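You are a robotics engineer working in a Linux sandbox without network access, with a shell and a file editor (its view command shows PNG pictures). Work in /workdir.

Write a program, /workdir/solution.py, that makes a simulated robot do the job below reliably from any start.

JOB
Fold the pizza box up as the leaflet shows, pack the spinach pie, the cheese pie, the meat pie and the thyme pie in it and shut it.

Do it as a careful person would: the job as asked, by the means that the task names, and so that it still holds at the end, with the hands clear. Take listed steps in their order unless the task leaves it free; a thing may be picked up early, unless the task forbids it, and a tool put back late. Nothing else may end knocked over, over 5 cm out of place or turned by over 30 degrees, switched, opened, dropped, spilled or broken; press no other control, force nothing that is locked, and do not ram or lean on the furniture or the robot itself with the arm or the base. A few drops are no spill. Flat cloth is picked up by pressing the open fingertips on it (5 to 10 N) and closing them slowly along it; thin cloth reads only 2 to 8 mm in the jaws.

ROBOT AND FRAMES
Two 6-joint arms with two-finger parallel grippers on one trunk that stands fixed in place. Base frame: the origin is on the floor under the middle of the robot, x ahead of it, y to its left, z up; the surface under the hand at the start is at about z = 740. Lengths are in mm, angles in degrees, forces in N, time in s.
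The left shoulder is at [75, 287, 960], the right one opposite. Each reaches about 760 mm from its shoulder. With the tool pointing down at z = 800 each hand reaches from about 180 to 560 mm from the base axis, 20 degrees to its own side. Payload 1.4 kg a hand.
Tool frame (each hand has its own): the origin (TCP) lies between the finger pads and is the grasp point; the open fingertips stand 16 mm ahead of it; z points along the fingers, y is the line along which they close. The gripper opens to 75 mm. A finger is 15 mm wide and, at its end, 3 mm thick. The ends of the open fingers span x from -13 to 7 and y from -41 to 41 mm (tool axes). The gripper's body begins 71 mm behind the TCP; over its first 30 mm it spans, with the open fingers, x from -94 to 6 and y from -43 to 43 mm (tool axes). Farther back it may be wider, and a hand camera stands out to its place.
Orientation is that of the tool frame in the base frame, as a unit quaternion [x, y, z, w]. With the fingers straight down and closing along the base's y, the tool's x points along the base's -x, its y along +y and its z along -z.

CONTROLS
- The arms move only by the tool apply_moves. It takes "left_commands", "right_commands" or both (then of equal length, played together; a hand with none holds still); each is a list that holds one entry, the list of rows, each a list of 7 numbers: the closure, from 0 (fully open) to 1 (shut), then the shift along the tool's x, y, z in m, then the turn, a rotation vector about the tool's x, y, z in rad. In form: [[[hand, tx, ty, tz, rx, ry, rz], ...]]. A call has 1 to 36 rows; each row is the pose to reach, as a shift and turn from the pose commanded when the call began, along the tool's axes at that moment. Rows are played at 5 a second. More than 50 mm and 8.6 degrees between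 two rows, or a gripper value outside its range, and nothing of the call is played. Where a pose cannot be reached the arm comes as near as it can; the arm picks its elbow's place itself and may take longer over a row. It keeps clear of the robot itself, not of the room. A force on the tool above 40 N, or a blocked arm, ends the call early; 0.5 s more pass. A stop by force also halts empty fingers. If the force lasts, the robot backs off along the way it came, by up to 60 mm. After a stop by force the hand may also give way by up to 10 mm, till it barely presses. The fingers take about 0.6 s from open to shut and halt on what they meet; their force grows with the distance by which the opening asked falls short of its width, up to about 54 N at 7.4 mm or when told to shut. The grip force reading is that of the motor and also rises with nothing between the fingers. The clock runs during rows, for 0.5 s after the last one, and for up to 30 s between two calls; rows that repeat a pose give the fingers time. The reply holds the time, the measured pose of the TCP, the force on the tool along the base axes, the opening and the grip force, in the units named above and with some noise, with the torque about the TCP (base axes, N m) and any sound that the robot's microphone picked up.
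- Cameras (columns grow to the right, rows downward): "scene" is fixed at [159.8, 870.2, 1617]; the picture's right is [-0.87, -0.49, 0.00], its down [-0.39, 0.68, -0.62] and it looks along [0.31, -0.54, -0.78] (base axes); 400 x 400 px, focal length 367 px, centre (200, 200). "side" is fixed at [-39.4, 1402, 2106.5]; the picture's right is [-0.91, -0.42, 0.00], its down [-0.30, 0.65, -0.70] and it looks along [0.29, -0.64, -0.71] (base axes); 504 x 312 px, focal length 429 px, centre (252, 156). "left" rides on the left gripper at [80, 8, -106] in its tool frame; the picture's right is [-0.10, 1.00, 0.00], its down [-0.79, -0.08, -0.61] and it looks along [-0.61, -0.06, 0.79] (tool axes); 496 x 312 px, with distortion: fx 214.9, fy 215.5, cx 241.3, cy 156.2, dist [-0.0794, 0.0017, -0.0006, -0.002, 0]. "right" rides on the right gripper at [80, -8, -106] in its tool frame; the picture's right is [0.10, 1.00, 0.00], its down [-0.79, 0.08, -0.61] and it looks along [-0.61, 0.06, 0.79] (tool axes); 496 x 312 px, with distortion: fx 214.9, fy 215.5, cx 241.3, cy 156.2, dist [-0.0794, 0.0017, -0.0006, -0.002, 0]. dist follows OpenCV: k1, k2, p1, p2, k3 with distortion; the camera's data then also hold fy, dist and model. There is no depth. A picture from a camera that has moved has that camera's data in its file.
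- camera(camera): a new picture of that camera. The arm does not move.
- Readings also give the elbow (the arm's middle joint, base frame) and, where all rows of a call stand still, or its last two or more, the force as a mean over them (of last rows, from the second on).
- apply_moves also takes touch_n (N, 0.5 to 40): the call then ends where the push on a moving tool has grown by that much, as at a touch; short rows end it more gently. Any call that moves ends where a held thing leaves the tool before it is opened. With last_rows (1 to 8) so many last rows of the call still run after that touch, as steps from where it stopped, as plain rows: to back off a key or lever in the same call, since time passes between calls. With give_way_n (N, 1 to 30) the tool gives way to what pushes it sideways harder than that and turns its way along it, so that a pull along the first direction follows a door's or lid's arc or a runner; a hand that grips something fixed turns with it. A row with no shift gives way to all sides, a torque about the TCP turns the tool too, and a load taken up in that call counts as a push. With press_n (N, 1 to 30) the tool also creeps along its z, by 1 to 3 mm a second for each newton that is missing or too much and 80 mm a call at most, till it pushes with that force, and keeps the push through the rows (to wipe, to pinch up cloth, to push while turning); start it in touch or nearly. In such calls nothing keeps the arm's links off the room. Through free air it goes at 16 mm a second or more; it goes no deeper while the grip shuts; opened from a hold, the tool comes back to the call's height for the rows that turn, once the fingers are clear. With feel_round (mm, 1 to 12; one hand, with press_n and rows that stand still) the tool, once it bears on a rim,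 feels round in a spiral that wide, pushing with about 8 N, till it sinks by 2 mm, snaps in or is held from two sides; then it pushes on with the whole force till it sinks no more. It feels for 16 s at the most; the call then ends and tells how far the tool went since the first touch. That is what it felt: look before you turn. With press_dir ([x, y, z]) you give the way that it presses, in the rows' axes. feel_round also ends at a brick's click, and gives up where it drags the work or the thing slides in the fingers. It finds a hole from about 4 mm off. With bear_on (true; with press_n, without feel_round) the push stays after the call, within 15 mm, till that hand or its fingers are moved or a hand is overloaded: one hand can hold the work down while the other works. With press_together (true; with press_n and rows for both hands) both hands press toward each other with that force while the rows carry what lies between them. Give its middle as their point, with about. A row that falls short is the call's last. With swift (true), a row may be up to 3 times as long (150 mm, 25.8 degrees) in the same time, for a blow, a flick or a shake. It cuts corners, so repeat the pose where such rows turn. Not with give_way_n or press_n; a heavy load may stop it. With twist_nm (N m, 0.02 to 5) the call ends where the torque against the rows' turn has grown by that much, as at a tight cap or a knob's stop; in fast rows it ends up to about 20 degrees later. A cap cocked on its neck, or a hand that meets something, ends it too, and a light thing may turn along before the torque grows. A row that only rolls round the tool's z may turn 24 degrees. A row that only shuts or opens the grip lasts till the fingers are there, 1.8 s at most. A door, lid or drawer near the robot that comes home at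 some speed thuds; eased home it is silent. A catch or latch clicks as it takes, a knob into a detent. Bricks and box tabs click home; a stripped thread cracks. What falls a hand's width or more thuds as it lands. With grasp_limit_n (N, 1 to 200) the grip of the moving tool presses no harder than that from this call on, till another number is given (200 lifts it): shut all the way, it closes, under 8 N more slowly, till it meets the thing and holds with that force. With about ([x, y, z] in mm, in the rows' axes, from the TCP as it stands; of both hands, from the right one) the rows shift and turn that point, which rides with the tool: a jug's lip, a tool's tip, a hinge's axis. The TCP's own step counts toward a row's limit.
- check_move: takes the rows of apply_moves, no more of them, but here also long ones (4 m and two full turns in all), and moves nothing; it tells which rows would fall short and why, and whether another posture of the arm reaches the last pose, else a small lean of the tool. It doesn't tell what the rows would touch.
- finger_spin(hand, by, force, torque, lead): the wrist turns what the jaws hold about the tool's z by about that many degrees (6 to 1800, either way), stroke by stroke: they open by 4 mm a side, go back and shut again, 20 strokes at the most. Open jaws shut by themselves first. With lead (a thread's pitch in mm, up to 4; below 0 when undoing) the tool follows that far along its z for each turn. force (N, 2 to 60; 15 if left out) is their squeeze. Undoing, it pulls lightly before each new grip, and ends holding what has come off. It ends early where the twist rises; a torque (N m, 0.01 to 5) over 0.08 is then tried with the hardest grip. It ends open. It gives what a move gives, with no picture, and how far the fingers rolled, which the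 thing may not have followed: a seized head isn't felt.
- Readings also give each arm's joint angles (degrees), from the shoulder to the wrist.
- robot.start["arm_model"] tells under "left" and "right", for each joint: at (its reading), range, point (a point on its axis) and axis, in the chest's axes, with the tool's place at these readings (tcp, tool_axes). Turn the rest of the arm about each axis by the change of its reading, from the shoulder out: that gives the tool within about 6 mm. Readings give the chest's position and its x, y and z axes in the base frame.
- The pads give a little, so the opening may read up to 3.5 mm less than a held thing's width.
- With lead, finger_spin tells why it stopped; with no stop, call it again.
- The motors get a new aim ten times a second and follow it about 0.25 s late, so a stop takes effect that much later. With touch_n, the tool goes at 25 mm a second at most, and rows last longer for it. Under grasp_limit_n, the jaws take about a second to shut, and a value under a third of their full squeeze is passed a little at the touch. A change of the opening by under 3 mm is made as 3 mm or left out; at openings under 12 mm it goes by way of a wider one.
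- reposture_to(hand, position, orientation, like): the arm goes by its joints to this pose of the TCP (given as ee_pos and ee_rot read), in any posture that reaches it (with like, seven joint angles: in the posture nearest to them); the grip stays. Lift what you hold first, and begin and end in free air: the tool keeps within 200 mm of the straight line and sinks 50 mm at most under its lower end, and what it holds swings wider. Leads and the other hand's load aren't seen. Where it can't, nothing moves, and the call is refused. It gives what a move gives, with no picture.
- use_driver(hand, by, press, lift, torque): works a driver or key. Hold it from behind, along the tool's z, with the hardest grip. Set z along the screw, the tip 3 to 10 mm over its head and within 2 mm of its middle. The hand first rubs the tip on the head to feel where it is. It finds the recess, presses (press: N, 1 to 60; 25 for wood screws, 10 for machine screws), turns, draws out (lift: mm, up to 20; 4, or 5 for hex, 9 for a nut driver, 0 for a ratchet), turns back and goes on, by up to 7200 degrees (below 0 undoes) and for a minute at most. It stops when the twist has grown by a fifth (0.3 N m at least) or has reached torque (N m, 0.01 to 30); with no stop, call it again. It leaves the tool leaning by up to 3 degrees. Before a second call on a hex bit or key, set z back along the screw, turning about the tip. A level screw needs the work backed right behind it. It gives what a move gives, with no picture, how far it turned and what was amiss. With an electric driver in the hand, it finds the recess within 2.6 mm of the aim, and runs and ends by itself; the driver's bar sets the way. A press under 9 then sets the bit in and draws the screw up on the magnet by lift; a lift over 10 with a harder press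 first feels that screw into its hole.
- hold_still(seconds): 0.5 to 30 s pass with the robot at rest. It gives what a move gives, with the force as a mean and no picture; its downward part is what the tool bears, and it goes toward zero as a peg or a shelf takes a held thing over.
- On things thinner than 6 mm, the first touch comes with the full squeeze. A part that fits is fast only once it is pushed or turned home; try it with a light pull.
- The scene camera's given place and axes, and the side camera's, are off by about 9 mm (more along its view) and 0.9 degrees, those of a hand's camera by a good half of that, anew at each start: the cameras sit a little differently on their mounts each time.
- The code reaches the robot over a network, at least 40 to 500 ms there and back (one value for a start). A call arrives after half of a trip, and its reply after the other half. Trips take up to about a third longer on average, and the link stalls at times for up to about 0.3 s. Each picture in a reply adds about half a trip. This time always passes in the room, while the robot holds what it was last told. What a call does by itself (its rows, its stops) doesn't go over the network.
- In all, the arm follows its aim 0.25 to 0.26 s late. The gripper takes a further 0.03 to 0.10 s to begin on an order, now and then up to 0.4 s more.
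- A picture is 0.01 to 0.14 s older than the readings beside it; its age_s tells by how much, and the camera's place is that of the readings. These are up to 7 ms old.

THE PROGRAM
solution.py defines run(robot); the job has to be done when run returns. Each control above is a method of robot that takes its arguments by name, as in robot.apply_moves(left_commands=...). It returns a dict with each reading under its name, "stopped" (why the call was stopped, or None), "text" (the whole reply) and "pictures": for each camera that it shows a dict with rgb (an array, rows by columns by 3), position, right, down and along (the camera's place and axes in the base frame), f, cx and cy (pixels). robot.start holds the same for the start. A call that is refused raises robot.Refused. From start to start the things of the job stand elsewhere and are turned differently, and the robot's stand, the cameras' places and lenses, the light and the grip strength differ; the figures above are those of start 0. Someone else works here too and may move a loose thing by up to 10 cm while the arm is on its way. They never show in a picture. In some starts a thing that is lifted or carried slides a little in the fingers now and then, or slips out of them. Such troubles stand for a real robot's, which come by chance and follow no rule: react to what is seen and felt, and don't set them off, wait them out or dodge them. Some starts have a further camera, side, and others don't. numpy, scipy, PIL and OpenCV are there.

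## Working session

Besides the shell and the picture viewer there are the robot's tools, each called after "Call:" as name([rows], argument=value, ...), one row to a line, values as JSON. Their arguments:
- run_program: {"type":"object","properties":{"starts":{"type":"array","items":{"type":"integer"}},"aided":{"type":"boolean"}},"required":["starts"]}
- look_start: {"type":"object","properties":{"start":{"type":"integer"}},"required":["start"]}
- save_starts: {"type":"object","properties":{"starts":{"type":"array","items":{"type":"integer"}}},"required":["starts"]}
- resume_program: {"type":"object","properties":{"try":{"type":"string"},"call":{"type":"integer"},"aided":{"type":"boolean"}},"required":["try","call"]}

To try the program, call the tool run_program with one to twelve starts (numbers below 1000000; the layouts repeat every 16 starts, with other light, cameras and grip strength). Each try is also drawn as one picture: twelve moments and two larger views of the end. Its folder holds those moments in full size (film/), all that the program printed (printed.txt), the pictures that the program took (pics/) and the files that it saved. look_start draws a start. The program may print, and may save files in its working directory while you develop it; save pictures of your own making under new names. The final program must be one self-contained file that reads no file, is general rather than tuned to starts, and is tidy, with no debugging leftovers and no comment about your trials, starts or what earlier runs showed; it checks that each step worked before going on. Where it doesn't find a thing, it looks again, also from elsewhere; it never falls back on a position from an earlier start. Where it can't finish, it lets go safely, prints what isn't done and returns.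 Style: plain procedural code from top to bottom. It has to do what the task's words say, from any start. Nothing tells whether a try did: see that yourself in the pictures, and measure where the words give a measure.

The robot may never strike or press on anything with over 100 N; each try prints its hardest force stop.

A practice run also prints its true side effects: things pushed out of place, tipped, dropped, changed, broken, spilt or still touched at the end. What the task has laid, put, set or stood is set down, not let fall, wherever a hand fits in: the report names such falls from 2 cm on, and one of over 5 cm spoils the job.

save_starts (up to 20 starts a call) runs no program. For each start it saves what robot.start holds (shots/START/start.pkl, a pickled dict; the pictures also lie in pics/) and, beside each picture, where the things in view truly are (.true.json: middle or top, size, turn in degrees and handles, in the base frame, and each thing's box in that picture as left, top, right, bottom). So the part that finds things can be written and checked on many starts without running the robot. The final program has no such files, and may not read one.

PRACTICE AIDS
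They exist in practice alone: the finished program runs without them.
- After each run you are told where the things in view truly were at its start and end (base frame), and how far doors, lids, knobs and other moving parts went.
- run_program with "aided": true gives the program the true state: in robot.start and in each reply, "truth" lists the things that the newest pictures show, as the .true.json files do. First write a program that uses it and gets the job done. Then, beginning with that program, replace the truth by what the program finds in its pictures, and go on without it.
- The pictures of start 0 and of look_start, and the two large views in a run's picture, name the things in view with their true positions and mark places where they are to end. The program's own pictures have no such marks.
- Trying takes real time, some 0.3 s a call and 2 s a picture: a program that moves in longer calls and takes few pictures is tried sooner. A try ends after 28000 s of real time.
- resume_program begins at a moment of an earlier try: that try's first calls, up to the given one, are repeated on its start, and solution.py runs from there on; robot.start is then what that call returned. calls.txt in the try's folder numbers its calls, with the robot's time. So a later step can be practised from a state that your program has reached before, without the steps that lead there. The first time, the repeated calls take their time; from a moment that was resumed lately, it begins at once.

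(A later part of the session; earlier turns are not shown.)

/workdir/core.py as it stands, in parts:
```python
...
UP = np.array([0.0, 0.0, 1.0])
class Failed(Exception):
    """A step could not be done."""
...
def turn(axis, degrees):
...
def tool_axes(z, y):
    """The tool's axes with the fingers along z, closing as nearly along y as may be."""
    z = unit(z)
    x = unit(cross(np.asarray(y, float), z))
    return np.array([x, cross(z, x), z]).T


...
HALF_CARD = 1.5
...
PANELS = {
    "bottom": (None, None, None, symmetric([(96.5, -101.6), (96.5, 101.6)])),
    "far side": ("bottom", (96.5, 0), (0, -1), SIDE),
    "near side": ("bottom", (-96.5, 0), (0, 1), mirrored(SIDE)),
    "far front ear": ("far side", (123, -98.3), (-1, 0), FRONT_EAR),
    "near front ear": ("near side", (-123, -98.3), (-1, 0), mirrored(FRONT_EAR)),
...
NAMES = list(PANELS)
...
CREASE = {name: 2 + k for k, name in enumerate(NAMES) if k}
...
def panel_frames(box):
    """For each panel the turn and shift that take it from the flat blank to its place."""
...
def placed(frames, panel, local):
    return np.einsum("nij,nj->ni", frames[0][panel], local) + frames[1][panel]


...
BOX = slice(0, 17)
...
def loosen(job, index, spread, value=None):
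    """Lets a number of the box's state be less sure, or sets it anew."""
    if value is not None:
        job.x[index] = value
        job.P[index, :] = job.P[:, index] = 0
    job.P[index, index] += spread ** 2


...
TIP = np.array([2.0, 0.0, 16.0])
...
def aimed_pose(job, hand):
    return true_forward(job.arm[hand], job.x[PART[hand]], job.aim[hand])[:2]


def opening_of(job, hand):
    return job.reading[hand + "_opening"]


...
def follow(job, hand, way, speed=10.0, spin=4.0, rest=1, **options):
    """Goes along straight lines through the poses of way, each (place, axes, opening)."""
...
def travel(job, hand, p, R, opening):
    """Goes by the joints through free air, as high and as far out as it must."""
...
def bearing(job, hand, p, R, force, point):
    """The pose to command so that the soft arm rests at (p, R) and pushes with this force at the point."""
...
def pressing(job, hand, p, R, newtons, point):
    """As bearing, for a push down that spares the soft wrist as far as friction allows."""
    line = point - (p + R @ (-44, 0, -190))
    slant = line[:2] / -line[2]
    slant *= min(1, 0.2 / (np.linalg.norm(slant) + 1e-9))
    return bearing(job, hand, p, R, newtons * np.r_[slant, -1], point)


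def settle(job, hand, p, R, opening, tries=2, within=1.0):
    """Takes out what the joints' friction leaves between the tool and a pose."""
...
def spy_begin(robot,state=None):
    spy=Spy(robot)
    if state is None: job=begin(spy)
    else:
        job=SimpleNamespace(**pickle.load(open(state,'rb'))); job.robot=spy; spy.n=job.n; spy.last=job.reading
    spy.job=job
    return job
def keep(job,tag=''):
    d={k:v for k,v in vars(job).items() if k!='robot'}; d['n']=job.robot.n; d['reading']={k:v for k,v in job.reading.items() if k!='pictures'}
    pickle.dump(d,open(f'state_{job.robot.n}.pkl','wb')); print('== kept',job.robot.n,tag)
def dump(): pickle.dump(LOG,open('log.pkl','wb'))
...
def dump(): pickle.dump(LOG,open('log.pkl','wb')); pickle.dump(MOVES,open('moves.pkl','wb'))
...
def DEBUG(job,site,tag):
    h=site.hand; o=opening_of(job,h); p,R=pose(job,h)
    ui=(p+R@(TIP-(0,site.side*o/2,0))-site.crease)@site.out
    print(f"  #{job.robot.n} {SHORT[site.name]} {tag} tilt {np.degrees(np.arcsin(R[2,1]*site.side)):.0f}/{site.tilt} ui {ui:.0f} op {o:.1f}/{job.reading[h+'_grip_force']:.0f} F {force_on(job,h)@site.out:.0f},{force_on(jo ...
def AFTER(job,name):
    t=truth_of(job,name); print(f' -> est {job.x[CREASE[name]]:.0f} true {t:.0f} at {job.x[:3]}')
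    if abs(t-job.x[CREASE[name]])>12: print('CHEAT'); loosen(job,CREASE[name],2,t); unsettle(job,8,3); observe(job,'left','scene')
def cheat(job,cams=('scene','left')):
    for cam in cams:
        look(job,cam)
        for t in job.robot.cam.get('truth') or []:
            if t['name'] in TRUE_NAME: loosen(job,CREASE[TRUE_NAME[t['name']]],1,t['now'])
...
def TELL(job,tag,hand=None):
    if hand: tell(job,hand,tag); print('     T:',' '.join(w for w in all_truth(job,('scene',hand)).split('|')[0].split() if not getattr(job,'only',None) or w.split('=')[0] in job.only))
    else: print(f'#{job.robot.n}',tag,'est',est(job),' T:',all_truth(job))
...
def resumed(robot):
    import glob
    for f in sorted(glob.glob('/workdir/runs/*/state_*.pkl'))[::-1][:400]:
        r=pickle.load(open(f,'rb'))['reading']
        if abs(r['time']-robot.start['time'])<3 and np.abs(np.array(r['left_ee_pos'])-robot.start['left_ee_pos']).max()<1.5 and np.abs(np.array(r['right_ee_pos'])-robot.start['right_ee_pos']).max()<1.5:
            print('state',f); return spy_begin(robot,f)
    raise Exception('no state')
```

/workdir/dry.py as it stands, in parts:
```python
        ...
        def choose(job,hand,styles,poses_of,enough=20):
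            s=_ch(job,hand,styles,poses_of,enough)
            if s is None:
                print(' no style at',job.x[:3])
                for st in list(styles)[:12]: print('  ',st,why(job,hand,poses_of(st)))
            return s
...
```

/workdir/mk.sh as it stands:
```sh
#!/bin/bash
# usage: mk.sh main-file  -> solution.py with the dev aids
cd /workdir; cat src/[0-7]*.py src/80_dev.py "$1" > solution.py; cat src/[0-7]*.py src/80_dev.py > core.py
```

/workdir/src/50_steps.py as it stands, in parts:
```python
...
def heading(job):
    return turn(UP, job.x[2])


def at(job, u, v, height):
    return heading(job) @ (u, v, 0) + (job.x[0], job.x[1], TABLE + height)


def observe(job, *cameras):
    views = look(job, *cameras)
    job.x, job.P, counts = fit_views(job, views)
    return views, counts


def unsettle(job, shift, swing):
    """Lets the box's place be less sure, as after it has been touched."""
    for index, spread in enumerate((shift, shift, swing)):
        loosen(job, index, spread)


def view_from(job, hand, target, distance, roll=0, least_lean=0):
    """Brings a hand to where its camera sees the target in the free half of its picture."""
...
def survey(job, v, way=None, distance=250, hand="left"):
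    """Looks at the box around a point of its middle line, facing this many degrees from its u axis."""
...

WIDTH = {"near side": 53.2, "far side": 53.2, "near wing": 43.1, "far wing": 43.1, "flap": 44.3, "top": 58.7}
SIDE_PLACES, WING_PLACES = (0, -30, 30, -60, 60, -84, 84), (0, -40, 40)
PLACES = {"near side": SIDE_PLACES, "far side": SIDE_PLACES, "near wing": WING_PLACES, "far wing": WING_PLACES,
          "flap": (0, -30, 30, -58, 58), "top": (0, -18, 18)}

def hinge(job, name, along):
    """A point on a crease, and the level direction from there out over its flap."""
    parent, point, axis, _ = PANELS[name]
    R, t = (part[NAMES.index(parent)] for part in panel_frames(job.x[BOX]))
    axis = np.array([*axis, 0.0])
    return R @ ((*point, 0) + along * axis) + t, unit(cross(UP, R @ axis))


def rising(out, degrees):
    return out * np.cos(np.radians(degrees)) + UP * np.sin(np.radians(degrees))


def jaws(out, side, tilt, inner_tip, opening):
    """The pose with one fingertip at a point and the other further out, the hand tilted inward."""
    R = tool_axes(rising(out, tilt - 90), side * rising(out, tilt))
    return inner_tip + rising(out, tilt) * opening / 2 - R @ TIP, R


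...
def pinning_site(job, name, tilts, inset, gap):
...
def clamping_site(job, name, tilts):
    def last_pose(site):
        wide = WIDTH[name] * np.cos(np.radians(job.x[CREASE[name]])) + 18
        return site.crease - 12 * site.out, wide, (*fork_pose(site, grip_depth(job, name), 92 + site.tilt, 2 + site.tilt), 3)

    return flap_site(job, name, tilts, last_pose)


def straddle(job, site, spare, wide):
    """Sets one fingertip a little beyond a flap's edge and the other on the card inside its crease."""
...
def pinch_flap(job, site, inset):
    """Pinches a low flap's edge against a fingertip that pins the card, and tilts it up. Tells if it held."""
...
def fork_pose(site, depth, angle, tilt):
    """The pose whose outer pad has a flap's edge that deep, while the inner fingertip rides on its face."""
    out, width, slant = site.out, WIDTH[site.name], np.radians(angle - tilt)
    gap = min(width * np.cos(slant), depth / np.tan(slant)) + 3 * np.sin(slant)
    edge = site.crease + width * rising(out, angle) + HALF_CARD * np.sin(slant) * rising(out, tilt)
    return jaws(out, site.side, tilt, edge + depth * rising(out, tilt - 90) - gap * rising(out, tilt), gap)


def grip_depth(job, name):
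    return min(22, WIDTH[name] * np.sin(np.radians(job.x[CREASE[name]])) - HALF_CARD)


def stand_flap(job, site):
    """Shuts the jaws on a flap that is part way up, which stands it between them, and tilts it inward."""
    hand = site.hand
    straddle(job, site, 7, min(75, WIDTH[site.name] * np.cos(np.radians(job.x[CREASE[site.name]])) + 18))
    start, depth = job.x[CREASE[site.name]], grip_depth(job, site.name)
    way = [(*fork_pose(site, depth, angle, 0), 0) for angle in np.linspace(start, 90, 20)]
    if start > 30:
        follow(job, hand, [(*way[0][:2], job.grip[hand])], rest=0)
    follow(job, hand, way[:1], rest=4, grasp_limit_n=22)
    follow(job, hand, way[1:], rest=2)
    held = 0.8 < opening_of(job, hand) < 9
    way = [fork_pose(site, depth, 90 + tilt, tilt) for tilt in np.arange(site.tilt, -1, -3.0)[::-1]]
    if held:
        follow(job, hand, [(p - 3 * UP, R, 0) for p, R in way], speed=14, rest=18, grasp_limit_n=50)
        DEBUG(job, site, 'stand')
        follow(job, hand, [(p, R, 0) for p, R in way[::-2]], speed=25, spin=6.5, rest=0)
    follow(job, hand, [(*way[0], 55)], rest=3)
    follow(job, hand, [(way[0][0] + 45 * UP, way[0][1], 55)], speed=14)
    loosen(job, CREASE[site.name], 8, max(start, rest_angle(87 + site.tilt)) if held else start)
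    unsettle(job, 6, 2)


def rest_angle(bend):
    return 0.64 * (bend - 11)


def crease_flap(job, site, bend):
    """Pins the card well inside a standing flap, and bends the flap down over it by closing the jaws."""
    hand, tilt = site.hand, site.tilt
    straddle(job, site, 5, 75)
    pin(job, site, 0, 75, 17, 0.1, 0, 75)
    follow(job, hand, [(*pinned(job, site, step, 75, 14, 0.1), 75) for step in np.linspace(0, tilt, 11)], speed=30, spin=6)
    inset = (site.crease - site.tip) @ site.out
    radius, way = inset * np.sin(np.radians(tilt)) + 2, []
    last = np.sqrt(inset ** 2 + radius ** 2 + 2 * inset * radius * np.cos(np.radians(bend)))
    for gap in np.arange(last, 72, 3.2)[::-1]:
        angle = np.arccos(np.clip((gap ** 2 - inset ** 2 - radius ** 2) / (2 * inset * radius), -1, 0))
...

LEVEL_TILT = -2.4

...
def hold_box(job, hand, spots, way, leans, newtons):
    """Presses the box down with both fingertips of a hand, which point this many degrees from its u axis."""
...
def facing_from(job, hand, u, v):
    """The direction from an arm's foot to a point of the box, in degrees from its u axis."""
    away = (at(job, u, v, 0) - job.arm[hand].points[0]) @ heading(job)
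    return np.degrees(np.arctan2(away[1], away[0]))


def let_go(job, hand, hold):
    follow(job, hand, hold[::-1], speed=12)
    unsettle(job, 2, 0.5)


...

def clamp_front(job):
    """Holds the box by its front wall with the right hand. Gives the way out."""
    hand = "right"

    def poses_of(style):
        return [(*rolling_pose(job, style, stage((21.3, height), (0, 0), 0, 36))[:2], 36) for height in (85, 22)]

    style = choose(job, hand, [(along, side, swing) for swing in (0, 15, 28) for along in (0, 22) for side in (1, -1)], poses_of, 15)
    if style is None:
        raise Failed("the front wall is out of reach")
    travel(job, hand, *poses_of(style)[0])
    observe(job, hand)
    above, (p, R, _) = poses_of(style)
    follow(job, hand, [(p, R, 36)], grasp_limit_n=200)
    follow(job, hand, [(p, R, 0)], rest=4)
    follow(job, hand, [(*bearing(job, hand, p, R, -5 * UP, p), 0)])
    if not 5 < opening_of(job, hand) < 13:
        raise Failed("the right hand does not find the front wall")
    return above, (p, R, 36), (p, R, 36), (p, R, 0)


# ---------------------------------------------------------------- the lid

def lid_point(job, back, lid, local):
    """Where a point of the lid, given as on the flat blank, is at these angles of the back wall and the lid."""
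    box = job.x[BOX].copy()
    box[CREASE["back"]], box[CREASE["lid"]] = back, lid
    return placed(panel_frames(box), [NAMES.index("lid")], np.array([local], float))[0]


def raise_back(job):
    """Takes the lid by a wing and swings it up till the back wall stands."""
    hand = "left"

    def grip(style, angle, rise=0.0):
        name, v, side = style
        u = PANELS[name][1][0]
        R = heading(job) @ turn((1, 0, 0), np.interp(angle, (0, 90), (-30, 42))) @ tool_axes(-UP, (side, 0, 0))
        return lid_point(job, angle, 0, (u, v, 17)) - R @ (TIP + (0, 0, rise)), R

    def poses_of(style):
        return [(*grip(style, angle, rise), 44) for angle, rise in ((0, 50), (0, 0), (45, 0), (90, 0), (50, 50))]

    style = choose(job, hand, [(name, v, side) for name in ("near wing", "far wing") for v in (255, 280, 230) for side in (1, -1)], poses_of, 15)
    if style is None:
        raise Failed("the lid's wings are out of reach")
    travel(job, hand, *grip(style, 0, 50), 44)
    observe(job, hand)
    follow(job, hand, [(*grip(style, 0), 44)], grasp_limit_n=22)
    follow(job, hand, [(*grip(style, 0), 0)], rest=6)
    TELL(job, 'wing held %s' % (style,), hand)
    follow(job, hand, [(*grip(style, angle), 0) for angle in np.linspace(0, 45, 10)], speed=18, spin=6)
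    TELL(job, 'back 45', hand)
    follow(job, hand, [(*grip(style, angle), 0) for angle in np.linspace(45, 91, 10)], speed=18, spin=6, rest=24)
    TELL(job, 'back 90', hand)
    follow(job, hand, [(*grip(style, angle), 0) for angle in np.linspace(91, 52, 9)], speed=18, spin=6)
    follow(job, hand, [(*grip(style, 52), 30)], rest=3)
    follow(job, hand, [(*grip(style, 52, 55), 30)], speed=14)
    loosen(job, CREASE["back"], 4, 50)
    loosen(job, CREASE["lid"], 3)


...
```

```bash
cd /workdir && python3 - <<'EOF'
import re
s=open('src/50_steps.py').read()
a=s.index('def grip_depth'); b=s.index('LEVEL_TILT = -2.4')
new='''def grip_depth(job, name):
    return min(WIDTH[name] - 28, 22, WIDTH[name] * np.sin(np.radians(job.x[CREASE[name]])) - HALF_CARD)


def press_flap(job, site, radius):
    """Parts the jaws a little round a leaning flap, and presses it right down with the outer fingertip."""
    def pressed(angle, newtons, opening):
        tip = site.crease + radius * rising(site.out, angle) + HALF_CARD * rising(site.out, angle - 90)
        p, R = jaws(site.out, site.side, site.tilt, tip - opening * rising(site.out, site.tilt), opening)
        return (*bearing(job, site.hand, p, R, -newtons * (UP + 0.3 * site.out), tip), opening)

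    first = 90 + site.tilt
    follow(job, site.hand, [(*pressed(first, 7, 3)[:2], 0)], speed=14, rest=1)
    follow(job, site.hand, [pressed(first, 8, 13)], rest=2, sliding=True)
    DEBUG(job, site, 'parted')
    way = [pressed(first + (152 - first) * share, 8 + 4.5 * share, 13) for share in np.linspace(0, 1, 7)]
    follow(job, site.hand, way, speed=14, rest=20, sliding=True)
    DEBUG(job, site, 'pressed')
    follow(job, site.hand, [pressed(first, 6, 13), pressed(first, 2, 13)], speed=14, rest=0, sliding=True)


def stand_flap(job, site):
    """Shuts the jaws on a flap that is part way up, which stands it between them, and tilts it inward."""
    hand = site.hand
    straddle(job, site, 7, min(75, WIDTH[site.name] * np.cos(np.radians(job.x[CREASE[site.name]])) + 18))
    start, depth, bend = job.x[CREASE[site.name]], grip_depth(job, site.name), 87 + site.tilt
    way = [(*fork_pose(site, depth, angle, 0), 0) for angle in np.linspace(start, 90, 20)]
    if start > 30:
        follow(job, hand, [(*way[0][:2], job.grip[hand])], rest=0)
    follow(job, hand, way[:1], rest=4, grasp_limit_n=22)
    follow(job, hand, way[1:], rest=2)
    held = 0.8 < opening_of(job, hand) < 9
    way = [fork_pose(site, depth, 90 + tilt, tilt) for tilt in np.arange(site.tilt, -1, -3.0)[::-1]]
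    if held:
        follow(job, hand, [(p - 3 * UP, R, 0) for p, R in way], speed=14, rest=18, grasp_limit_n=50)
        DEBUG(job, site, 'stand')
        if 36 <= site.tilt < 60:
            press_flap(job, site, WIDTH[site.name] - depth)
            bend = 150
        follow(job, hand, [(p, R, job.grip[hand]) for p, R in way[::-2]], speed=25, spin=6.5, rest=0, sliding=True)
    follow(job, hand, [(*way[0], 55)], rest=3)
    follow(job, hand, [(way[0][0] + 45 * UP, way[0][1], 55)], speed=14)
    loosen(job, CREASE[site.name], 8, max(start, rest_angle(bend)) if held else start)
    unsettle(job, 6, 2)


def rest_angle(bend):
    return 0.6 * bend - 2.8


def raise_flap(job, name, least):
    """Works a flap up stage by stage, till it stays at the least angle or more."""
    middle = PANELS[name][1][1] * 0.8
    for attempt in range(10):
        angle = job.x[CREASE[name]]
        if angle >= least:
            return
        if angle < 19:
            deep = angle < 3.5 and attempt > 0
            site = pinning_site(job, name, *(((17,), 20, 70) if deep else ((45, 40, 35, 30, 22), 2, WIDTH[name])))
            site and pinch_flap(job, site, 24 if deep else 2)
        elif site := clamping_site(job, name, (62, 48, 42, 37, 30, 22, 12)):
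            stand_flap(job, site)
        if not site:
            raise Failed("the %s is out of reach" % name)
        survey(job, middle)
        AFTER(job, name)
    raise Failed("the %s does not stay up" % name)


'''
s=s[:a]+new+s[b:]
s=s.replace(', "top": 58.7}','}').replace(', "top": (0, -18, 18)}','}')
a=s.index('def clamp_front')
new='''# ---------------------------------------------------------------- the lid

def lid_point(job, back, lid, local):
    """Where a point of the lid, given as on the flat blank, is at these angles of the back wall and the lid."""
    box = job.x[BOX].copy()
    box[CREASE["back"]], box[CREASE["lid"]] = back, lid
    return placed(panel_frames(box), [NAMES.index("lid")], np.array([local], float))[0]


def raise_back(job):
    """Takes the lid by a wing and swings it up till the back wall stands."""
    hand = "left"

    def grip(style, angle, rise=0.0):
        name, v, side, last = style
        R = heading(job) @ turn((1, 0, 0), np.interp(angle, (0, 90), (-25, last))) @ tool_axes(-UP, (side, 0, 0))
        return lid_point(job, angle, 0, (PANELS[name][1][0], v, 19)) - R @ (TIP + (0, 0, rise)), R

    def poses_of(style):
        return [(*grip(style, angle, rise), 40) for angle, rise in ((0, 50), (0, 0), (45, 0), (90, 0), (48, 55))]

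    styles = [(name, v, side, last) for last in (35, 20) for name in ("near wing", "far wing") for v in (275, 245) for side in (1, -1)]
    style = choose(job, hand, styles, poses_of, 12)
    if style is None:
        raise Failed("the lid's wings are out of reach")
    travel(job, hand, *grip(style, 0, 50), 40)
    observe(job, hand)
    follow(job, hand, [(*grip(style, 0), 40)], grasp_limit_n=20)
    follow(job, hand, [(*grip(style, 0), 0)], rest=6)
    TELL(job, 'wing held %s' % (style,), hand)
    follow(job, hand, [(*grip(style, angle), 0) for angle in np.linspace(0, 45, 10)], speed=18, spin=6)
    TELL(job, 'back 45', hand)
    follow(job, hand, [(*grip(style, angle), 0) for angle in np.linspace(45, 92, 10)], speed=18, spin=6, rest=20)
    TELL(job, 'back 90', hand)
    follow(job, hand, [(*grip(style, angle), 0) for angle in np.linspace(92, 48, 9)], speed=18, spin=6)
    follow(job, hand, [(*grip(style, 48), 30)], rest=3)
    follow(job, hand, [(*grip(style, 48, 55), 30)], speed=14)
    loosen(job, CREASE["back"], 4, 47)
    loosen(job, CREASE["lid"], 4)


def set_ramp(job):
    """Leans the right hand's shut fingers on the front wall, to hold the box and to lead the flap in. Gives the way out."""
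    hand = "right"

    def pose_of(style, rise):
        along, side, lean = style
        crease, out = hinge(job, "front", along)
        R = tool_axes(rising(-out, lean - 90), side * rising(-out, lean))
        corner = crease - 7.8 * out + 55.5 * UP
        return corner + 3 * R[:, 2] + 4.3 * rising(-out, lean) + rise * UP - R @ TIP, R

    style = choose(job, hand, [(along, side, lean) for lean in (40, 48) for along in (0, 25, -25) for side in (1, -1)],
                   lambda style: [(*pose_of(style, rise), 0) for rise in (50, 0)], 12)
    if style is None:
        raise Failed("the front wall is out of reach")
    travel(job, hand, *pose_of(style, 50), 0)
    observe(job, hand)
    p, R = pose_of(style, 0)
    follow(job, hand, [(p + 8 * UP, R, 0)], grasp_limit_n=200)
    settle(job, hand, p + 8 * UP, R, 0, within=1.5)
    aim, axes = aimed_pose(job, hand)
    follow(job, hand, [(aim - 10 * UP, axes, 0)], speed=3, rest=0)
    follow(job, hand, [(*pressing(job, hand, p, R, 5, p + R @ TIP), 0)], speed=6, rest=2)
    TELL(job, 'ramp %s' % (style,), hand)
    return (p + 20 * UP - 70 * R[:, 2], R, 0), (p + 3 * UP - 14 * R[:, 2], R, 0), (p + 2 * UP, R, 0)


def shut_lid(job, hold):
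    """Pushes the lid over from behind with the fingertips and presses it home."""
    hand = "left"
    start = job.x[CREASE["back"]], job.x[CREASE["lid"]]

    def push(style, back, lid, off=0.0):
        R = heading(job) @ turn((1, 0, 0), -style[1]) @ tool_axes(-UP, (0, style[0], 0))
        clear = np.interp(back + lid, (45, 85, 150), (14, 5, 2))
        return lid_point(job, back, lid, (0, np.interp(lid, (20, 75), (325, 300)), -clear - off)) - R @ TIP, R

    first = [(back, np.interp(back, (start[0], 90), (start[1], 10))) for back in np.linspace(start[0], 90, 8)] + [(90, 20), (90, 30), (90, 40)]
    second = [(90, lid) for lid in np.arange(44, 85, 4)]
    last = [(90, 87), (90, 90), (90, 92)]

    style = choose(job, hand, [(side, lean) for lean in (25, 15) for side in (1, -1)],
                   lambda style: [(*push(style, *angles, 25), 0) for angles in first[:1]])
    if style is None:
        raise Failed("the lid is out of reach")
    p, R = push(style, *start, 25)
    travel(job, hand, p + 60 * UP, R, 0)
    follow(job, hand, [(p, R, 0)], grasp_limit_n=200)
    follow(job, hand, [(*push(style, *angles), 0) for angles in first], speed=16)
    TELL(job, 'lid first %s' % (style,), hand); keep(job, 'first')
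    for k in range(0, len(second), 2):
        follow(job, hand, [(*push(style, *angles), 0) for angles in second[k:k + 2]], speed=8)
        TELL(job, 'lid %s' % (second[k:k + 2][-1],), hand)
    follow(job, "right", hold[::-1], speed=8)
    view_from(job, "right", at(job, 0, -350, 0), 330)
    for angles in last:
        follow(job, hand, [(*push(style, *angles), 0)], speed=5)
        TELL(job, 'lid %s' % (angles,), hand)
    p, R = push(style, 90, 90)
    follow(job, hand, [(*pressing(job, hand, p, R, 12, p + R @ TIP), 0)], speed=5, rest=25)
    TELL(job, 'pressed', hand)
    follow(job, hand, [(p + 8 * UP, R, 0)], speed=5, rest=5)
    TELL(job, 'eased', hand)
    follow(job, hand, [(p + 80 * UP, R, 0)], speed=10, rest=5)
    TELL(job, 'left', hand)
'''
s=s[:a]+new
open('src/50_steps.py','w').write(s)
EOF
cat > e22.py <<'EOF'
def run(robot):
    job=resumed(robot) if 'DRY' not in globals() else spy_begin(robot,'/workdir/runs/043_start10/state_408.pkl'); x0=job.x0; hold=job.hold; h='right'
    try:
        p,R=aimed_pose(job,'right')
        follow(job,'right',[(p+62*UP,R,34),(p+85*UP-50*heading(job)[:,1],R,34)])
        for n,a in(('front',89.5),('top',81),('inner',98.5)): loosen(job,CREASE[n],0.5,a)
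        view_from(job,'right',at(job,0,-330,0),330)
        follow(job,'left',hold[::-1]); cheat(job); survey(job,0,-90); TELL(job,'end'); keep(job,'front')
        survey(job,230)
        for name in('near wing','far wing','flap'): raise_flap(job,name,83); keep(job,name)
        job.only=('back','lid','fw','nw','flap','ns','fs')
        hold=hold_box(job,'right',[(0,-50)],facing_from(job,'right',0,-50),(20,10),14); keep(job,'held')
        raise_back(job); let_go(job,'right',hold); observe(job,'left','scene'); TELL(job,'back'); cheat(job); keep(job,'back')
        job.hold=hold=set_ramp(job); keep(job,'ramp')
        shut_lid(job,hold)
    except Failed as e: print("FAILED",e,[(f.name,f.lineno) for f in traceback.extract_tb(e.__traceback__)])
    finally: dump()
import traceback,sys
EOF
./mk.sh e22.py; cat dry.py; python3 dry.py 10 -v 2>&1 | cut -c1-200 | tail -40
```

```text
"""kinematic dry run of solution.py: checks reach and row sizes. usage: dry.py starts..."""
import sys,types,numpy as np,io,contextlib,pickle,traceback,time
import lib0
for st in [int(a) for a in sys.argv[1:] if a[0]!='-'] or [9]:
    ROOM=[0]; G={'ROOM':ROOM}; exec(compile(open('solution.py').read().replace('    return min(room)','    ROOM[0]=room; return min(room)'),'solution.py','exec'),G)
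    rows=[0]
    def play(job,hand,steps,**o):
        p0,R0=G['forward'](job.arm[hand],job.aim[hand])[:2]
        for q,g in steps:
            p,R=G['forward'](job.arm[hand],q)[:2]
            assert np.linalg.norm(p-p0)<50 and np.linalg.norm(G['to_vector'](R@R0.T))<8.6,'row too long'
            p0,R0=p,R
        rows[0]+=len(steps)+3
        job.q[hand]=q.copy(); job.aim[hand]=q.copy(); job.grip[hand]=g; job.reading[hand+'_opening']=52 if g<=0 and 'pinch_flap' in [f.name for f in traceback.extract_stack()] else max(g,9.5 if 'clamp_front' in [f.name for f in traceback.extract_stack()] else 2.5); job.reading[hand+'_wrist_force']=job.reading[hand+'_mean force']=[0,0,19]; job.told[hand]=(p,R)
    G['play']=play; G['DRY']=True
    _fv=G['fit_views']; G['fit_views']=lambda j,v,**k:_fv(j,v,**k) if v and v[0] else (j.x,j.P,np.ones((15,2))*20)
    G['look']=lambda *a:[None]; G['learn_mount']=lambda *a:False
    for n in('cheat','DEBUG','TELL','AFTER','tell','keep','dump','felt_height'): G[n]=lambda *a,**k:None
    G['truth_of']=G['all_truth']=lambda *a:20
    if '-vv' in sys.argv: G['TELL']=lambda job,tag,hand=None:print('  ',tag,job.x[:3])
    if '-w' in sys.argv:
        _ch=G['choose']
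        def why(job,hand,poses):
            q=G['MID_JOINTS']*1.0; fr=G['panel_frames'](job.x[:17]); out=[]
            for p,R,o in poses:
                q2,miss=G['inverse'](job.arm[hand],job.x[G['PART'][hand]],p,R,q)
                if miss>1: return out+['unreachable %.0f q %s'%(miss,np.round(q2))]
                q=q2; lim=job.arm[hand].range; tl=np.minimum(q-lim[:,0],lim[:,1]-q)
                c=G['clearance'](job,hand,q,o,fr); r=ROOM[0]
                out.append('j%d:%.0f el%.0f c%d:%.0f'%(tl.argmin(),tl.min(),q[2],np.argmin(r),c))
            return out
        def choose(job,hand,styles,poses_of,enough=20):
            s=_ch(job,hand,styles,poses_of,enough)
            if s is None:
                print(' no style at',job.x[:3])
                for st in list(styles)[:12]: print('  ',st,why(job,hand,poses_of(st)))
            return s
        G['choose']=choose
    _sb=G['spy_begin']
    class R:
        start=lib0.load(st); Refused=Exception
        start['truth']=list(lib0.truth(st).values())
        hold_still=staticmethod(lambda **k:R.start); check_move=staticmethod(lambda **k:{'text':''})
    out=io.StringIO(); t=time.time()
    try:
        with contextlib.redirect_stdout(out): G['run'](R)
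        print(st,'dry ok, seconds',rows[0]/5,'cpu %.0f'%(time.time()-t))
    except Exception as e:
        tb=traceback.extract_tb(e.__traceback__); print(st,'FAILED',repr(e),[(f.name,f.lineno) for f in tb[1:]])
    if '-v' in sys.argv or '-vv' in sys.argv: print(out.getvalue(),end='')
10 dry ok, seconds 200.6 cpu 2
FAILED the lid's wings are out of reach [('run', 1474), ('raise_back', 1290)]
```

```bash
cd /workdir && python3 dry.py 10 -v -w 2>&1 | cut -c1-200 | tail -20
```

```text
   (0, 1, 62) ['j3:31 el83 c5:120', 'j5:31 el83 c5:51', 'unreachable 42 q [ -9.  56. 156. -87.  86. -88.]']
   (0, -1, 62) ['j3:28 el78 c5:123', 'j3:35 el78 c5:52', 'j3:4 el151 c1:-14']
   (-40, 1, 62) ['j5:25 el82 c5:123', 'j5:26 el81 c5:51', 'unreachable 26 q [-19.  56. 155. -87.  77. -92.]']
   (-40, -1, 62) ['j3:26 el74 c5:124', 'j3:32 el73 c5:54', 'j3:12 el147 c1:-11']
   (40, 1, 62) ['j3:30 el83 c5:102', 'j5:36 el82 c5:42', 'unreachable 39 q [  1.  56. 156. -87.  95. -83.]']
   (40, -1, 62) ['j3:30 el81 c5:123', 'j5:32 el81 c5:52', 'unreachable 16 q [-22.  55. 154. -87.  74.  87.]']
 no style at [388.1 119.5   5.6]
   ('near wing', 275, 1, 35) ['j5:3 el130 c0:51', 'j5:7 el136 c0:46', 'j3:31 el130 c9:95', 'j3:2 el94 c8:-40', 'j3:16 el118 c8:94']
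   ('near wing', 275, -1, 35) ['j3:35 el119 c0:53', 'j3:47 el124 c5:19', 'j5:30 el130 c3:100', 'unreachable 79 q [ 34.  14. 104.  87. 116. 117.]']
   ('near wing', 245, 1, 35) ['j5:9 el134 c0:54', 'j5:14 el139 c5:34', 'j3:36 el131 c9:73', 'j3:8 el98 c8:-47', 'j3:21 el121 c8:69']
   ('near wing', 245, -1, 35) ['j3:39 el124 c0:48', 'j2:46 el129 c5:8', 'j5:25 el134 c9:89', 'unreachable 82 q [ 34.  16. 108.  83. 115. 117.]']
   ('far wing', 275, 1, 35) ['j5:15 el80 c5:83', 'j5:18 el86 c5:47', 'j3:20 el80 c9:85', 'unreachable 160 q [ 28.  66.  28.  87. 118. -47.]']
   ('far wing', 275, -1, 35) ['j3:17 el67 c5:66', 'j3:27 el74 c5:19', 'j3:20 el80 c9:102', 'unreachable 104 q [ 20.  54.  37.  87. 122. 117.]']
   ('far wing', 245, 1, 35) ['j5:19 el84 c5:84', 'j5:22 el89 c5:34', 'j3:23 el82 c9:57', 'unreachable 83 q [ 28.  73.  19.  87. 118. -47.]']
   ('far wing', 245, -1, 35) ['j3:22 el74 c5:54', 'j3:31 el79 c5:8', 'j3:24 el84 c9:75', 'unreachable 47 q [ 20.  51.  51.  87. 121. 117.]']
   ('near wing', 275, 1, 20) ['j5:3 el130 c0:51', 'j5:7 el136 c0:46', 'j3:31 el130 c3:100', 'j3:11 el102 c8:-26', 'j3:17 el119 c3:110']
   ('near wing', 275, -1, 20) ['j3:35 el119 c0:53', 'j3:47 el124 c5:19', 'j3:31 el130 c3:100', 'unreachable 42 q [ 27.   4. 112.  78. 106. 117.]']
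   ('near wing', 245, 1, 20) ['j5:9 el134 c0:54', 'j5:14 el139 c5:34', 'j3:37 el133 c9:85', 'j3:18 el106 c8:-32', 'j3:22 el122 c8:90']
   ('near wing', 245, -1, 20) ['j3:39 el124 c0:48', 'j2:46 el129 c5:8', 'j5:31 el134 c0:91', 'unreachable 42 q [ 27.   6. 117.  71. 106. 117.]']
FAILED the lid's wings are out of reach [('run', 1474), ('raise_back', 1290)]
```

```bash
cd /workdir && python3 - <<'EOF'
s=open('src/50_steps.py').read()
s=s.replace("name, v, side, last = style\n        R = heading(job) @ turn((1, 0, 0), np.interp(angle, (0, 90), (-25, last)))","name, v, side, leans = style\n        R = heading(job) @ turn((1, 0, 0), np.interp(angle, (0, 90), leans))")
s=s.replace('''    styles = [(name, v, side, last) for last in (35, 20) for name in ("near wing", "far wing") for v in (275, 245) for side in (1, -1)]''','''    styles = [(name, v, side, leans) for leans in ((-22, 28), (-12, 20), (-12, 5), (0, 10))
              for name in ("near wing", "far wing") for v in (275, 245) for side in (1, -1)]''')
s=s.replace("def set_ramp(job):","def set_ramp(job, newtons):").replace("pressing(job, hand, p, R, 5, p + R @ TIP), 0)], speed=6, rest=2)","pressing(job, hand, p, R, newtons, p + R @ TIP), 0)], speed=6, rest=2)")
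open('src/50_steps.py','w').write(s)
s=open('e22.py').read()
s=s.replace("hold=hold_box(job,'right',[(0,-50)],facing_from(job,'right',0,-50),(20,10),14)","hold=set_ramp(job,9)").replace("set_ramp(job); keep","set_ramp(job,5); keep").replace("let_go(job,'right',hold);","follow(job,'right',hold[::-1]);")
open('e22.py','w').write(s)
EOF
./mk.sh e22.py; python3 dry.py 10 -vv -w 2>&1 | cut -c1-200 | grep -v "^   (" | tail -40
```

```text
10 dry ok, seconds 277.8 cpu 2
   end [388.1 119.5   5.6]
 no style at [388.1 119.5   5.6]
 no style at [388.1 119.5   5.6]
 no style at [388.1 119.5   5.6]
   ramp (0, 1, 40) [388.1 119.5   5.6]
   wing held ('near wing', 245, 1, (-22, 28)) [388.1 119.5   5.6]
   back 45 [388.1 119.5   5.6]
   back 90 [388.1 119.5   5.6]
   back [388.1 119.5   5.6]
   ramp (0, 1, 40) [388.1 119.5   5.6]
   lid first (1, 25) [388.1 119.5   5.6]
   lid (90, np.int64(48)) [388.1 119.5   5.6]
   lid (90, np.int64(56)) [388.1 119.5   5.6]
   lid (90, np.int64(64)) [388.1 119.5   5.6]
   lid (90, np.int64(72)) [388.1 119.5   5.6]
   lid (90, np.int64(80)) [388.1 119.5   5.6]
   lid (90, np.int64(84)) [388.1 119.5   5.6]
   lid (90, 87) [388.1 119.5   5.6]
   lid (90, 90) [388.1 119.5   5.6]
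   lid (90, 92) [388.1 119.5   5.6]
   pressed [388.1 119.5   5.6]
   eased [388.1 119.5   5.6]
   left [388.1 119.5   5.6]
```

Call:
resume_program(try="043_start10", call=408, aided=true)

```text
start 10: the program ran to its end; ended at 862 s after 343 calls; force stops 0; side effects: none; picture: runs/044_start10/film.png
truly, at the start (base frame, mm): pizza box middle [417.0, 198.0, 741.0], turned 7.0 degrees; spinach pie middle [574.0, -129.0, 754.0], turned -25.0 degrees; pizza box inside top [416.0, 199.0, 743.0], turned 7.0 degrees; cheese pie middle [683.0, -93.0, 753.0], turned 147.0 degrees; meat pie middle [640.0, -171.0, 753.0], turned -34.0 degrees; thyme pie middle [615.0, -55.0, 753.0], turned -21.0 degrees; pizza box left side middle [294.0, 183.0, 741.0], turned to 0.0 degrees (shut 90.0, open 0.0); pizza box left front ear middle [310.0, 56.0, 741.0], turned to -0.0 degrees (shut 90.0, open 0.0); pizza box front wall middle [432.0, 70.0, 741.0], turned to -0.0 degrees (shut 90.0, open 0.0); pizza box wall top middle [436.0, 41.0, 741.0], turned to -0.0 degrees (shut 90.0, open 0.0); pizza box left back ear middle [279.0, 309.0, 741.0], turned to 0.0 degrees (shut 90.0, open 0.0); pizza box back wall middle [401.0, 325.0, 741.0], turned to -0.0 degrees (shut 90.0, open 0.0); pizza box inner wall middle [439.0, 12.0, 741.0], turned to 0.0 degrees (shut 90.0, open 0.0); pizza box right side middle [539.0, 213.0, 741.0], turned to 0.0 degrees (shut 90.0, open 0.0); red tin middle [460.0, -680.0, 760.0], turned -96.0 degrees; pizza box right front ear middle [554.0, 86.0, 741.0], turned to -0.0 degrees (shut 90.0, open 0.0)
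truly, at the end (base frame, mm): pizza box middle [413.0, 56.0, 741.0], turned 2.0 degrees; spinach pie middle [574.0, -129.0, 754.0], turned -25.0 degrees; pizza box inside top [413.0, 58.0, 743.0], turned 2.0 degrees; cheese pie middle [683.0, -93.0, 753.0], turned 147.0 degrees; meat pie middle [640.0, -171.0, 753.0], turned -34.0 degrees; thyme pie middle [615.0, -55.0, 753.0], turned -21.0 degrees; pizza box inner wall middle [417.0, -39.0, 769.0], turned to 97.2 degrees (shut 90.0, open 0.0); pizza box wall top middle [417.0, -42.0, 795.0], turned to 82.0 degrees (shut 90.0, open 0.0); pizza box front wall middle [417.0, -46.0, 768.0], turned to 89.5 degrees (shut 90.0, open 0.0); pizza box left front ear middle [350.0, -45.0, 768.0], turned to 89.6 degrees (shut 90.0, open 0.0); pizza box left side middle [317.0, 52.0, 768.0], turned to 90.6 degrees (shut 90.0, open 0.0); pizza box right side middle [510.0, 60.0, 768.0], turned to 88.8 degrees (shut 90.0, open 0.0); pizza box left lid wing middle [311.0, 305.0, 771.0], turned to 89.5 degrees (shut 90.0, open 0.0); pizza box left back ear middle [342.0, 154.0, 768.0], turned to 84.0 degrees (shut 90.0, open 0.0); pizza box right back ear middle [477.0, 160.0, 769.0], turned to 83.9 degrees (shut 90.0, open 0.0); pizza box back wall middle [408.0, 184.0, 741.0], turned to -0.0 degrees (shut 90.0, open 0.0)
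truly, parts that move: pizza box left side turns from 90 (shut) to 0 (open) degrees: 0 at the start, 0 to 91.4 on the way, 90.6 at the end; pizza box left front ear turns from 90 (shut) to 0 (open) degrees: -0 at the start, -0 to 89.6 on the way, 89.6 at the end; pizza box front wall turns from 90 (shut) to 0 (open) degrees: -0 at the start, -0 to 90 on the way, 89.5 at the end; pizza box wall top turns from 90 (shut) to 0 (open) degrees: -0 at the start, -0 to 82 on the way, 82 at the end; pizza box left back ear turns from 90 (shut) to 0 (open) degrees: 0 at the start, 0 to 84.6 on the way, 84 at the end; pizza box back wall turns from 90 (shut) to 0 (open) degrees: -0 at the start, -0.4 to 15.2 on the way, -0 at the end; pizza box inner wall turns from 90 (shut) to 0 (open) degrees: 0 at the start, 0 to 110.2 on the way, 97.2 at the end; pizza box right side turns from 90 (shut) to 0 (open) degrees: 0 at the start, 0 to 88.8 on the way, 88.8 at the end
ont=89.5 ns=91.3 fs=88.8 nfe=89.6 nbe=84.6 fbe=84.4 | [389.0, 122.0, 742.0] 5.0 tilt 0
== kept 422 front
  #445 nw pinch tilt 43/45 ui -6 op 41.4/17 F -5,19 x0.30 true 48 -> est 19 true 23 at [390.2 121.4   5.1]
  #478 nw pinch tilt 44/45 ui -3 op 33.6/15 F -6,19 x0.30 true 77 -> est 35 true 42 at [391.9 120.5   4.6]
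  #507 nw stand tilt 41/42 ui -20 op 2.0/58 F 1,1 x0.00 true 130  #512 nw parted tilt 40/42 ui -31 op 13.6/2 F 4,6 x0.00 true 132  #515 nw pressed tilt 39/42 ui -43 op 13.2/0 F 3,10 x0.00 true 157 -> est 89 true 87 at [401.6 120.2   4.5]
== kept 529 near wing
  #548 fw pinch tilt 44/45 ui -5 op 40.8/16 F -5,16 x0.00 true 49 -> est 21 true 23 at [400.3 119.4   4.9]
  #581 fw stand tilt 62/62 ui -26 op 1.8/58 F 1,1 x0.00 true 152 -> est 91 true 88 at [402.  122.3   5.4]
== kept 593 far wing
  #614 flap pinch tilt 45/45 ui -1 op 40.4/16 F -2,13 x0.01 true 49 -> est 18 true 24 at [401.3 121.1   5.4]
  #647 flap pinch tilt 45/45 ui -1 op 27.8/16 F -6,17 x0.01 true 84 -> est 40 true 46 at [403.  115.1   5.5]
  #678 flap stand tilt 61/62 ui -25 op 2.0/58 F 1,1 x0.00 true 151 -> est 89 true 88 at [402.5 110.1   5.5]
== kept 690 flap
#703 ramp (0, 1, 40) tips [ -0.5 -88.9  52. ] [ -0.5 -88.9  52. ] lag [13.5 14.3 30.7] [ 5.7 -2.5 -0. ] F [ 1.1 -0.4 10.1] op 0.0 40.1
     T: flap=87.9 ns=90.7 fw=88.2 fs=88.8 nw=87.2
== kept 705 held
#712 wing held ('near wing', 245, 1, (-22, 28)) tips [-93.9 244.6  21.7] [-91.5 244.6  21.7] lag [-0.7 -0.4  1.2] [0.1 0.3 0.3] F [-0.3  0.  -0.1] op 2.4 19.8
     T: nw=90.1 flap=87.9 ns=90.7 fs=88.8
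#716 back 45 tips [-93.3 189.5 116. ] [-90.9 189.5 116. ] lag [-0.3  0.1 -0.3] [-0.3 -0.1  0.1] F [-0.2  0.1 -0.8] op 2.4 20.0
     T: nw=89.6 lid=6.8 ns=90.7 fs=88.8 flap=87.9 back=5.6
#720 back 90 tips [-93.8  82.2 145. ] [-91.4  82.2 145. ] lag [-0.4  4.6  0.8] [0.1 0.3 1. ] F [-0.9  2.2 -0.3] op 2.4 20.2
     T: nw=89.5 ns=90.7 lid=23.7 fs=88.8 back=15.1 flap=87.9
#732 back est [403.7 112.4   5.7] fs=90 ns=93 ffe=85 nfe=90 fbe=84 nbe=85 front=91 top=81 inner=98 back=54 lid=-3 fw=91 nw=88 flap=89  T: top=82.0 inner=97.2 front=89.5 nw=89.5 ns=90.6 fs=88.8 nbe=84.0 lid=5.1 flap=87.7 fbe=83.9 | [413.0, 56.0, 741.0] 2.0 tilt 0
== kept 736 back
#749 ramp (0, 1, 40) tips [-10.8 -99.8  32.1] [-10.8 -99.8  32.1] lag [-3.  -2.5 -4.2] [-1.   0.4 -0.2] F [-0.8 -0.3  0.7] op 0.0 40.3
     T: ns=90.6 fs=88.8 nw=89.5 lid=5.1
== kept 751 ramp
FAILED a pose is out of the left arm's reach [('run', 1477), ('shut_lid', 1354), ('travel', 678)]
```

```bash
cd /workdir
cat > e23.py <<'EOF'
def run(robot):
    job=resumed(robot) if 'DRY' not in globals() else spy_begin(robot,'/workdir/runs/044_start10/state_690.pkl'); x0=job.x0; hold=job.hold; h='right'
    try:
        job.only=('back','lid','fw','nw','flap','ns','fs')
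        hold=hold_box(job,'right',[(35,20),(35,0),(10,0)],80,(35,28),13); keep(job,'held'); TELL(job,'hold','right')
        raise_back(job); let_go(job,'right',hold); observe(job,'left','scene'); TELL(job,'back'); cheat(job); keep(job,'back')
        job.hold=hold=set_ramp(job,5); keep(job,'ramp')
        shut_lid(job,hold)
    except Failed as e: print("FAILED",e,[(f.name,f.lineno) for f in traceback.extract_tb(e.__traceback__)])
    finally: dump()
import traceback,sys
EOF
./mk.sh e23.py; python3 dry.py 10 -vv -w 2>&1 | cut -c1-200 | tail -40
```

```text
10 dry ok, seconds 87.8 cpu 1
   hold [402.5 110.1   5.5]
   wing held ('near wing', 275, 1, (-12, 5)) [402.5 110.1   5.5]
   back 45 [402.5 110.1   5.5]
   back 90 [402.5 110.1   5.5]
   back [402.5 110.1   5.5]
   ramp (0, 1, 40) [402.5 110.1   5.5]
   lid first (1, 25) [402.5 110.1   5.5]
   lid (90, np.int64(48)) [402.5 110.1   5.5]
   lid (90, np.int64(56)) [402.5 110.1   5.5]
   lid (90, np.int64(64)) [402.5 110.1   5.5]
   lid (90, np.int64(72)) [402.5 110.1   5.5]
   lid (90, np.int64(80)) [402.5 110.1   5.5]
   lid (90, np.int64(84)) [402.5 110.1   5.5]
   lid (90, 87) [402.5 110.1   5.5]
   lid (90, 90) [402.5 110.1   5.5]
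   lid (90, 92) [402.5 110.1   5.5]
   pressed [402.5 110.1   5.5]
   eased [402.5 110.1   5.5]
   left [402.5 110.1   5.5]
```

Call:
resume_program(try="044_start10", call=690, aided=true)

```text
start 10: the program ran to its end; ended at 917 s after 116 calls; force stops 0; side effects: none; picture: runs/045_start10/film.png
truly, at the start (base frame, mm): pizza box middle [417.0, 198.0, 741.0], turned 7.0 degrees; spinach pie middle [574.0, -129.0, 754.0], turned -25.0 degrees; pizza box inside top [416.0, 199.0, 743.0], turned 7.0 degrees; cheese pie middle [683.0, -93.0, 753.0], turned 147.0 degrees; meat pie middle [640.0, -171.0, 753.0], turned -34.0 degrees; thyme pie middle [615.0, -55.0, 753.0], turned -21.0 degrees; pizza box left side middle [294.0, 183.0, 741.0], turned to 0.0 degrees (shut 90.0, open 0.0); pizza box left front ear middle [310.0, 56.0, 741.0], turned to -0.0 degrees (shut 90.0, open 0.0); pizza box front wall middle [432.0, 70.0, 741.0], turned to -0.0 degrees (shut 90.0, open 0.0); pizza box wall top middle [436.0, 41.0, 741.0], turned to -0.0 degrees (shut 90.0, open 0.0); pizza box left back ear middle [279.0, 309.0, 741.0], turned to 0.0 degrees (shut 90.0, open 0.0); pizza box back wall middle [401.0, 325.0, 741.0], turned to -0.0 degrees (shut 90.0, open 0.0); pizza box inner wall middle [439.0, 12.0, 741.0], turned to 0.0 degrees (shut 90.0, open 0.0); pizza box right side middle [539.0, 213.0, 741.0], turned to 0.0 degrees (shut 90.0, open 0.0); red tin middle [460.0, -680.0, 760.0], turned -96.0 degrees; pizza box right front ear middle [554.0, 86.0, 741.0], turned to -0.0 degrees (shut 90.0, open 0.0)
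truly, at the end (base frame, mm): pizza box middle [404.0, 109.0, 741.0], turned 4.0 degrees; spinach pie middle [574.0, -129.0, 754.0], turned -25.0 degrees; pizza box inside top [404.0, 110.0, 743.0], turned 4.0 degrees; cheese pie middle [683.0, -93.0, 753.0], turned 147.0 degrees; meat pie middle [640.0, -171.0, 753.0], turned -34.0 degrees; thyme pie middle [615.0, -55.0, 753.0], turned -21.0 degrees; pizza box wall top middle [412.0, 10.0, 795.0], turned to 81.3 degrees (shut 90.0, open 0.0); pizza box inner wall middle [411.0, 14.0, 769.0], turned to 97.8 degrees (shut 90.0, open 0.0); pizza box front wall middle [412.0, 7.0, 768.0], turned to 89.5 degrees (shut 90.0, open 0.0); pizza box left front ear middle [344.0, 5.0, 768.0], turned to 89.6 degrees (shut 90.0, open 0.0); pizza box right side middle [501.0, 116.0, 768.0], turned to 88.8 degrees (shut 90.0, open 0.0); pizza box left side middle [307.0, 101.0, 768.0], turned to 89.5 degrees (shut 90.0, open 0.0); pizza box right back ear middle [464.0, 214.0, 769.0], turned to 84.7 degrees (shut 90.0, open 0.0); pizza box left back ear middle [329.0, 204.0, 768.0], turned to 84.8 degrees (shut 90.0, open 0.0); pizza box back wall middle [394.0, 235.0, 749.0], turned to 16.9 degrees (shut 90.0, open 0.0); pizza box lid middle [385.0, 354.0, 780.0], turned to -3.2 degrees (shut 90.0, open 0.0)
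truly, parts that move: pizza box left side turns from 90 (shut) to 0 (open) degrees: 0 at the start, 0 to 91.3 on the way, 89.5 at the end; pizza box left front ear turns from 90 (shut) to 0 (open) degrees: -0 at the start, -0 to 89.6 on the way, 89.6 at the end; pizza box front wall turns from 90 (shut) to 0 (open) degrees: -0 at the start, -0 to 89.5 on the way, 89.5 at the end; pizza box wall top turns from 90 (shut) to 0 (open) degrees: -0 at the start, -0 to 81.3 on the way, 81.3 at the end; pizza box left back ear turns from 90 (shut) to 0 (open) degrees: 0 at the start, 0 to 89.5 on the way, 84.8 at the end; pizza box back wall turns from 90 (shut) to 0 (open) degrees: -0 at the start, -0.3 to 87.8 on the way, 16.9 at the end; pizza box inner wall turns from 90 (shut) to 0 (open) degrees: 0 at the start, 0 to 98 on the way, 97.8 at the end; pizza box right side turns from 90 (shut) to 0 (open) degrees: 0 at the start, 0 to 88.8 on the way, 88.8 at the end
0 tilt 0
== kept 731 back
#744 ramp (0, 1, 40) tips [ -0.6 -88.4  53.2] [ -0.6 -88.4  53.2] lag [ 6.8  8.2 16.4] [ 2.8 -1.6  0.1] F [0.9 0.2 5.1] op 0.0 2.0
     T: nw=89.4 fs=88.8 ns=89.6 flap=88.0 lid=-1.4
== kept 746 ramp
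#752 lid first (1, 25) tips [  1.   -0.1 182.6] [  1.   -0.1 182.6] lag [ 0.9 -0.1  2.6] [-0.4 -0.2  0.3] F [-2.4  1.7 -0.9] op 0.0 44.1
     T: fs=88.8 ns=89.6 back=16.7 lid=-3.5
== kept 754 first
#756 lid (90, np.int64(48)) tips [  1.6 -14.  165.7] [  1.6 -14.  165.7] lag [ 1.6 -0.   3.8] [-0.5 -0.3  0.3] F [0.8 1.4 0.6] op 0.0 44.6
     T: fs=88.8 ns=89.6 back=16.7
#760 lid (90, np.int64(56)) tips [  1.1 -25.4 146.6] [  1.1 -25.4 146.6] lag [ 1.  -0.4  4.1] [-0.6 -0.3  0.3] F [ 0.6 -0.1  0. ] op 0.0 44.7
     T: fs=88.8 ns=89.6 back=16.7
#764 lid (90, np.int64(64)) tips [  2.  -33.4 126.9] [  2.  -33.4 126.9] lag [ 1.9 -0.6  4.6] [-0.6 -0.2  0.4] F [ 0.4 -0.3  0.3] op 0.0 44.5
     T: fs=88.8 ns=89.6 back=16.7
#768 lid (90, np.int64(72)) tips [  1.4 -38.4 105.7] [  1.4 -38.4 105.7] lag [ 1.4 -0.9  3.8] [-0.7 -0.2  0.3] F [-0.1 -0.2  0.1] op 0.0 44.1
     T: fs=88.8 ns=89.6 back=16.7
#772 lid (90, np.int64(80)) tips [  1.1 -42.1  85.8] [  1.1 -42.1  85.8] lag [ 1.1 -0.7  4. ] [-0.7 -0.3  0.3] F [-0.1  1.9  0.1] op 0.0 44.5
     T: fs=88.8 ns=89.5 back=16.7
#776 lid (90, np.int64(84)) tips [  0.8 -43.2  75.2] [  0.8 -43.2  75.2] lag [ 0.8 -0.2  3.5] [-0.7 -0.   0.4] F [0.8 0.5 0.9] op 0.0 45.1
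     T: fs=88.8 ns=89.5 back=16.8
#784 lid (90, 87) tips [  1.4 -44.5  68.5] [  1.4 -44.5  68.5] lag [ 1.4 -0.8  4.3] [-0.7 -0.2  0.4] F [ 0.3 -0.   0.1] op 0.0 44.6
     T: fs=88.8 ns=89.5 back=16.9 lid=-3.2
#788 lid (90, 90) tips [  1.5 -45.   60.2] [  1.5 -45.   60.2] lag [ 1.5 -1.   3.7] [-0.7 -0.1  0.4] F [-0.3 -0.3 -0.6] op 0.0 44.6
     T: fs=88.8 ns=89.5 back=16.9 lid=-3.2
#792 lid (90, 92) tips [  1.5 -45.   54.9] [  1.5 -45.   54.9] lag [ 1.5 -1.1  3.4] [-0.7 -0.2  0.4] F [0.  0.  0.7] op 0.0 44.6
     T: fs=88.8 ns=89.5 back=16.9 lid=-3.2
#796 pressed tips [-17.7 -26.4  23.2] [-17.7 -26.4  23.2] lag [ 1.8 -1.   2.2] [-0.5 -0.1  0.4] F [-0.4  0.3  0.2] op 0.0 44.6
     T: ns=89.5 fs=88.8 back=16.9 lid=-3.2
#800 eased tips [ -1.  -42.8  60.4] [ -1.  -42.8  60.4] lag [-0.8  0.8 -4.1] [ 0.5  0.5 -0. ] F [-0.5  0.1 -0.8] op 0.0 44.7
     T: fs=88.8 ns=89.5 back=16.9 lid=-3.2
#804 left tips [ -0.2 -42.9 132.4] [ -0.2 -42.9 132.4] lag [-0.1  0.7 -4.1] [ 0.5  0.6 -0. ] F [-0.2 -0.1 -0.4] op 0.0 44.7
     T: fs=88.8 ns=89.5 back=16.9 lid=-3.2
```

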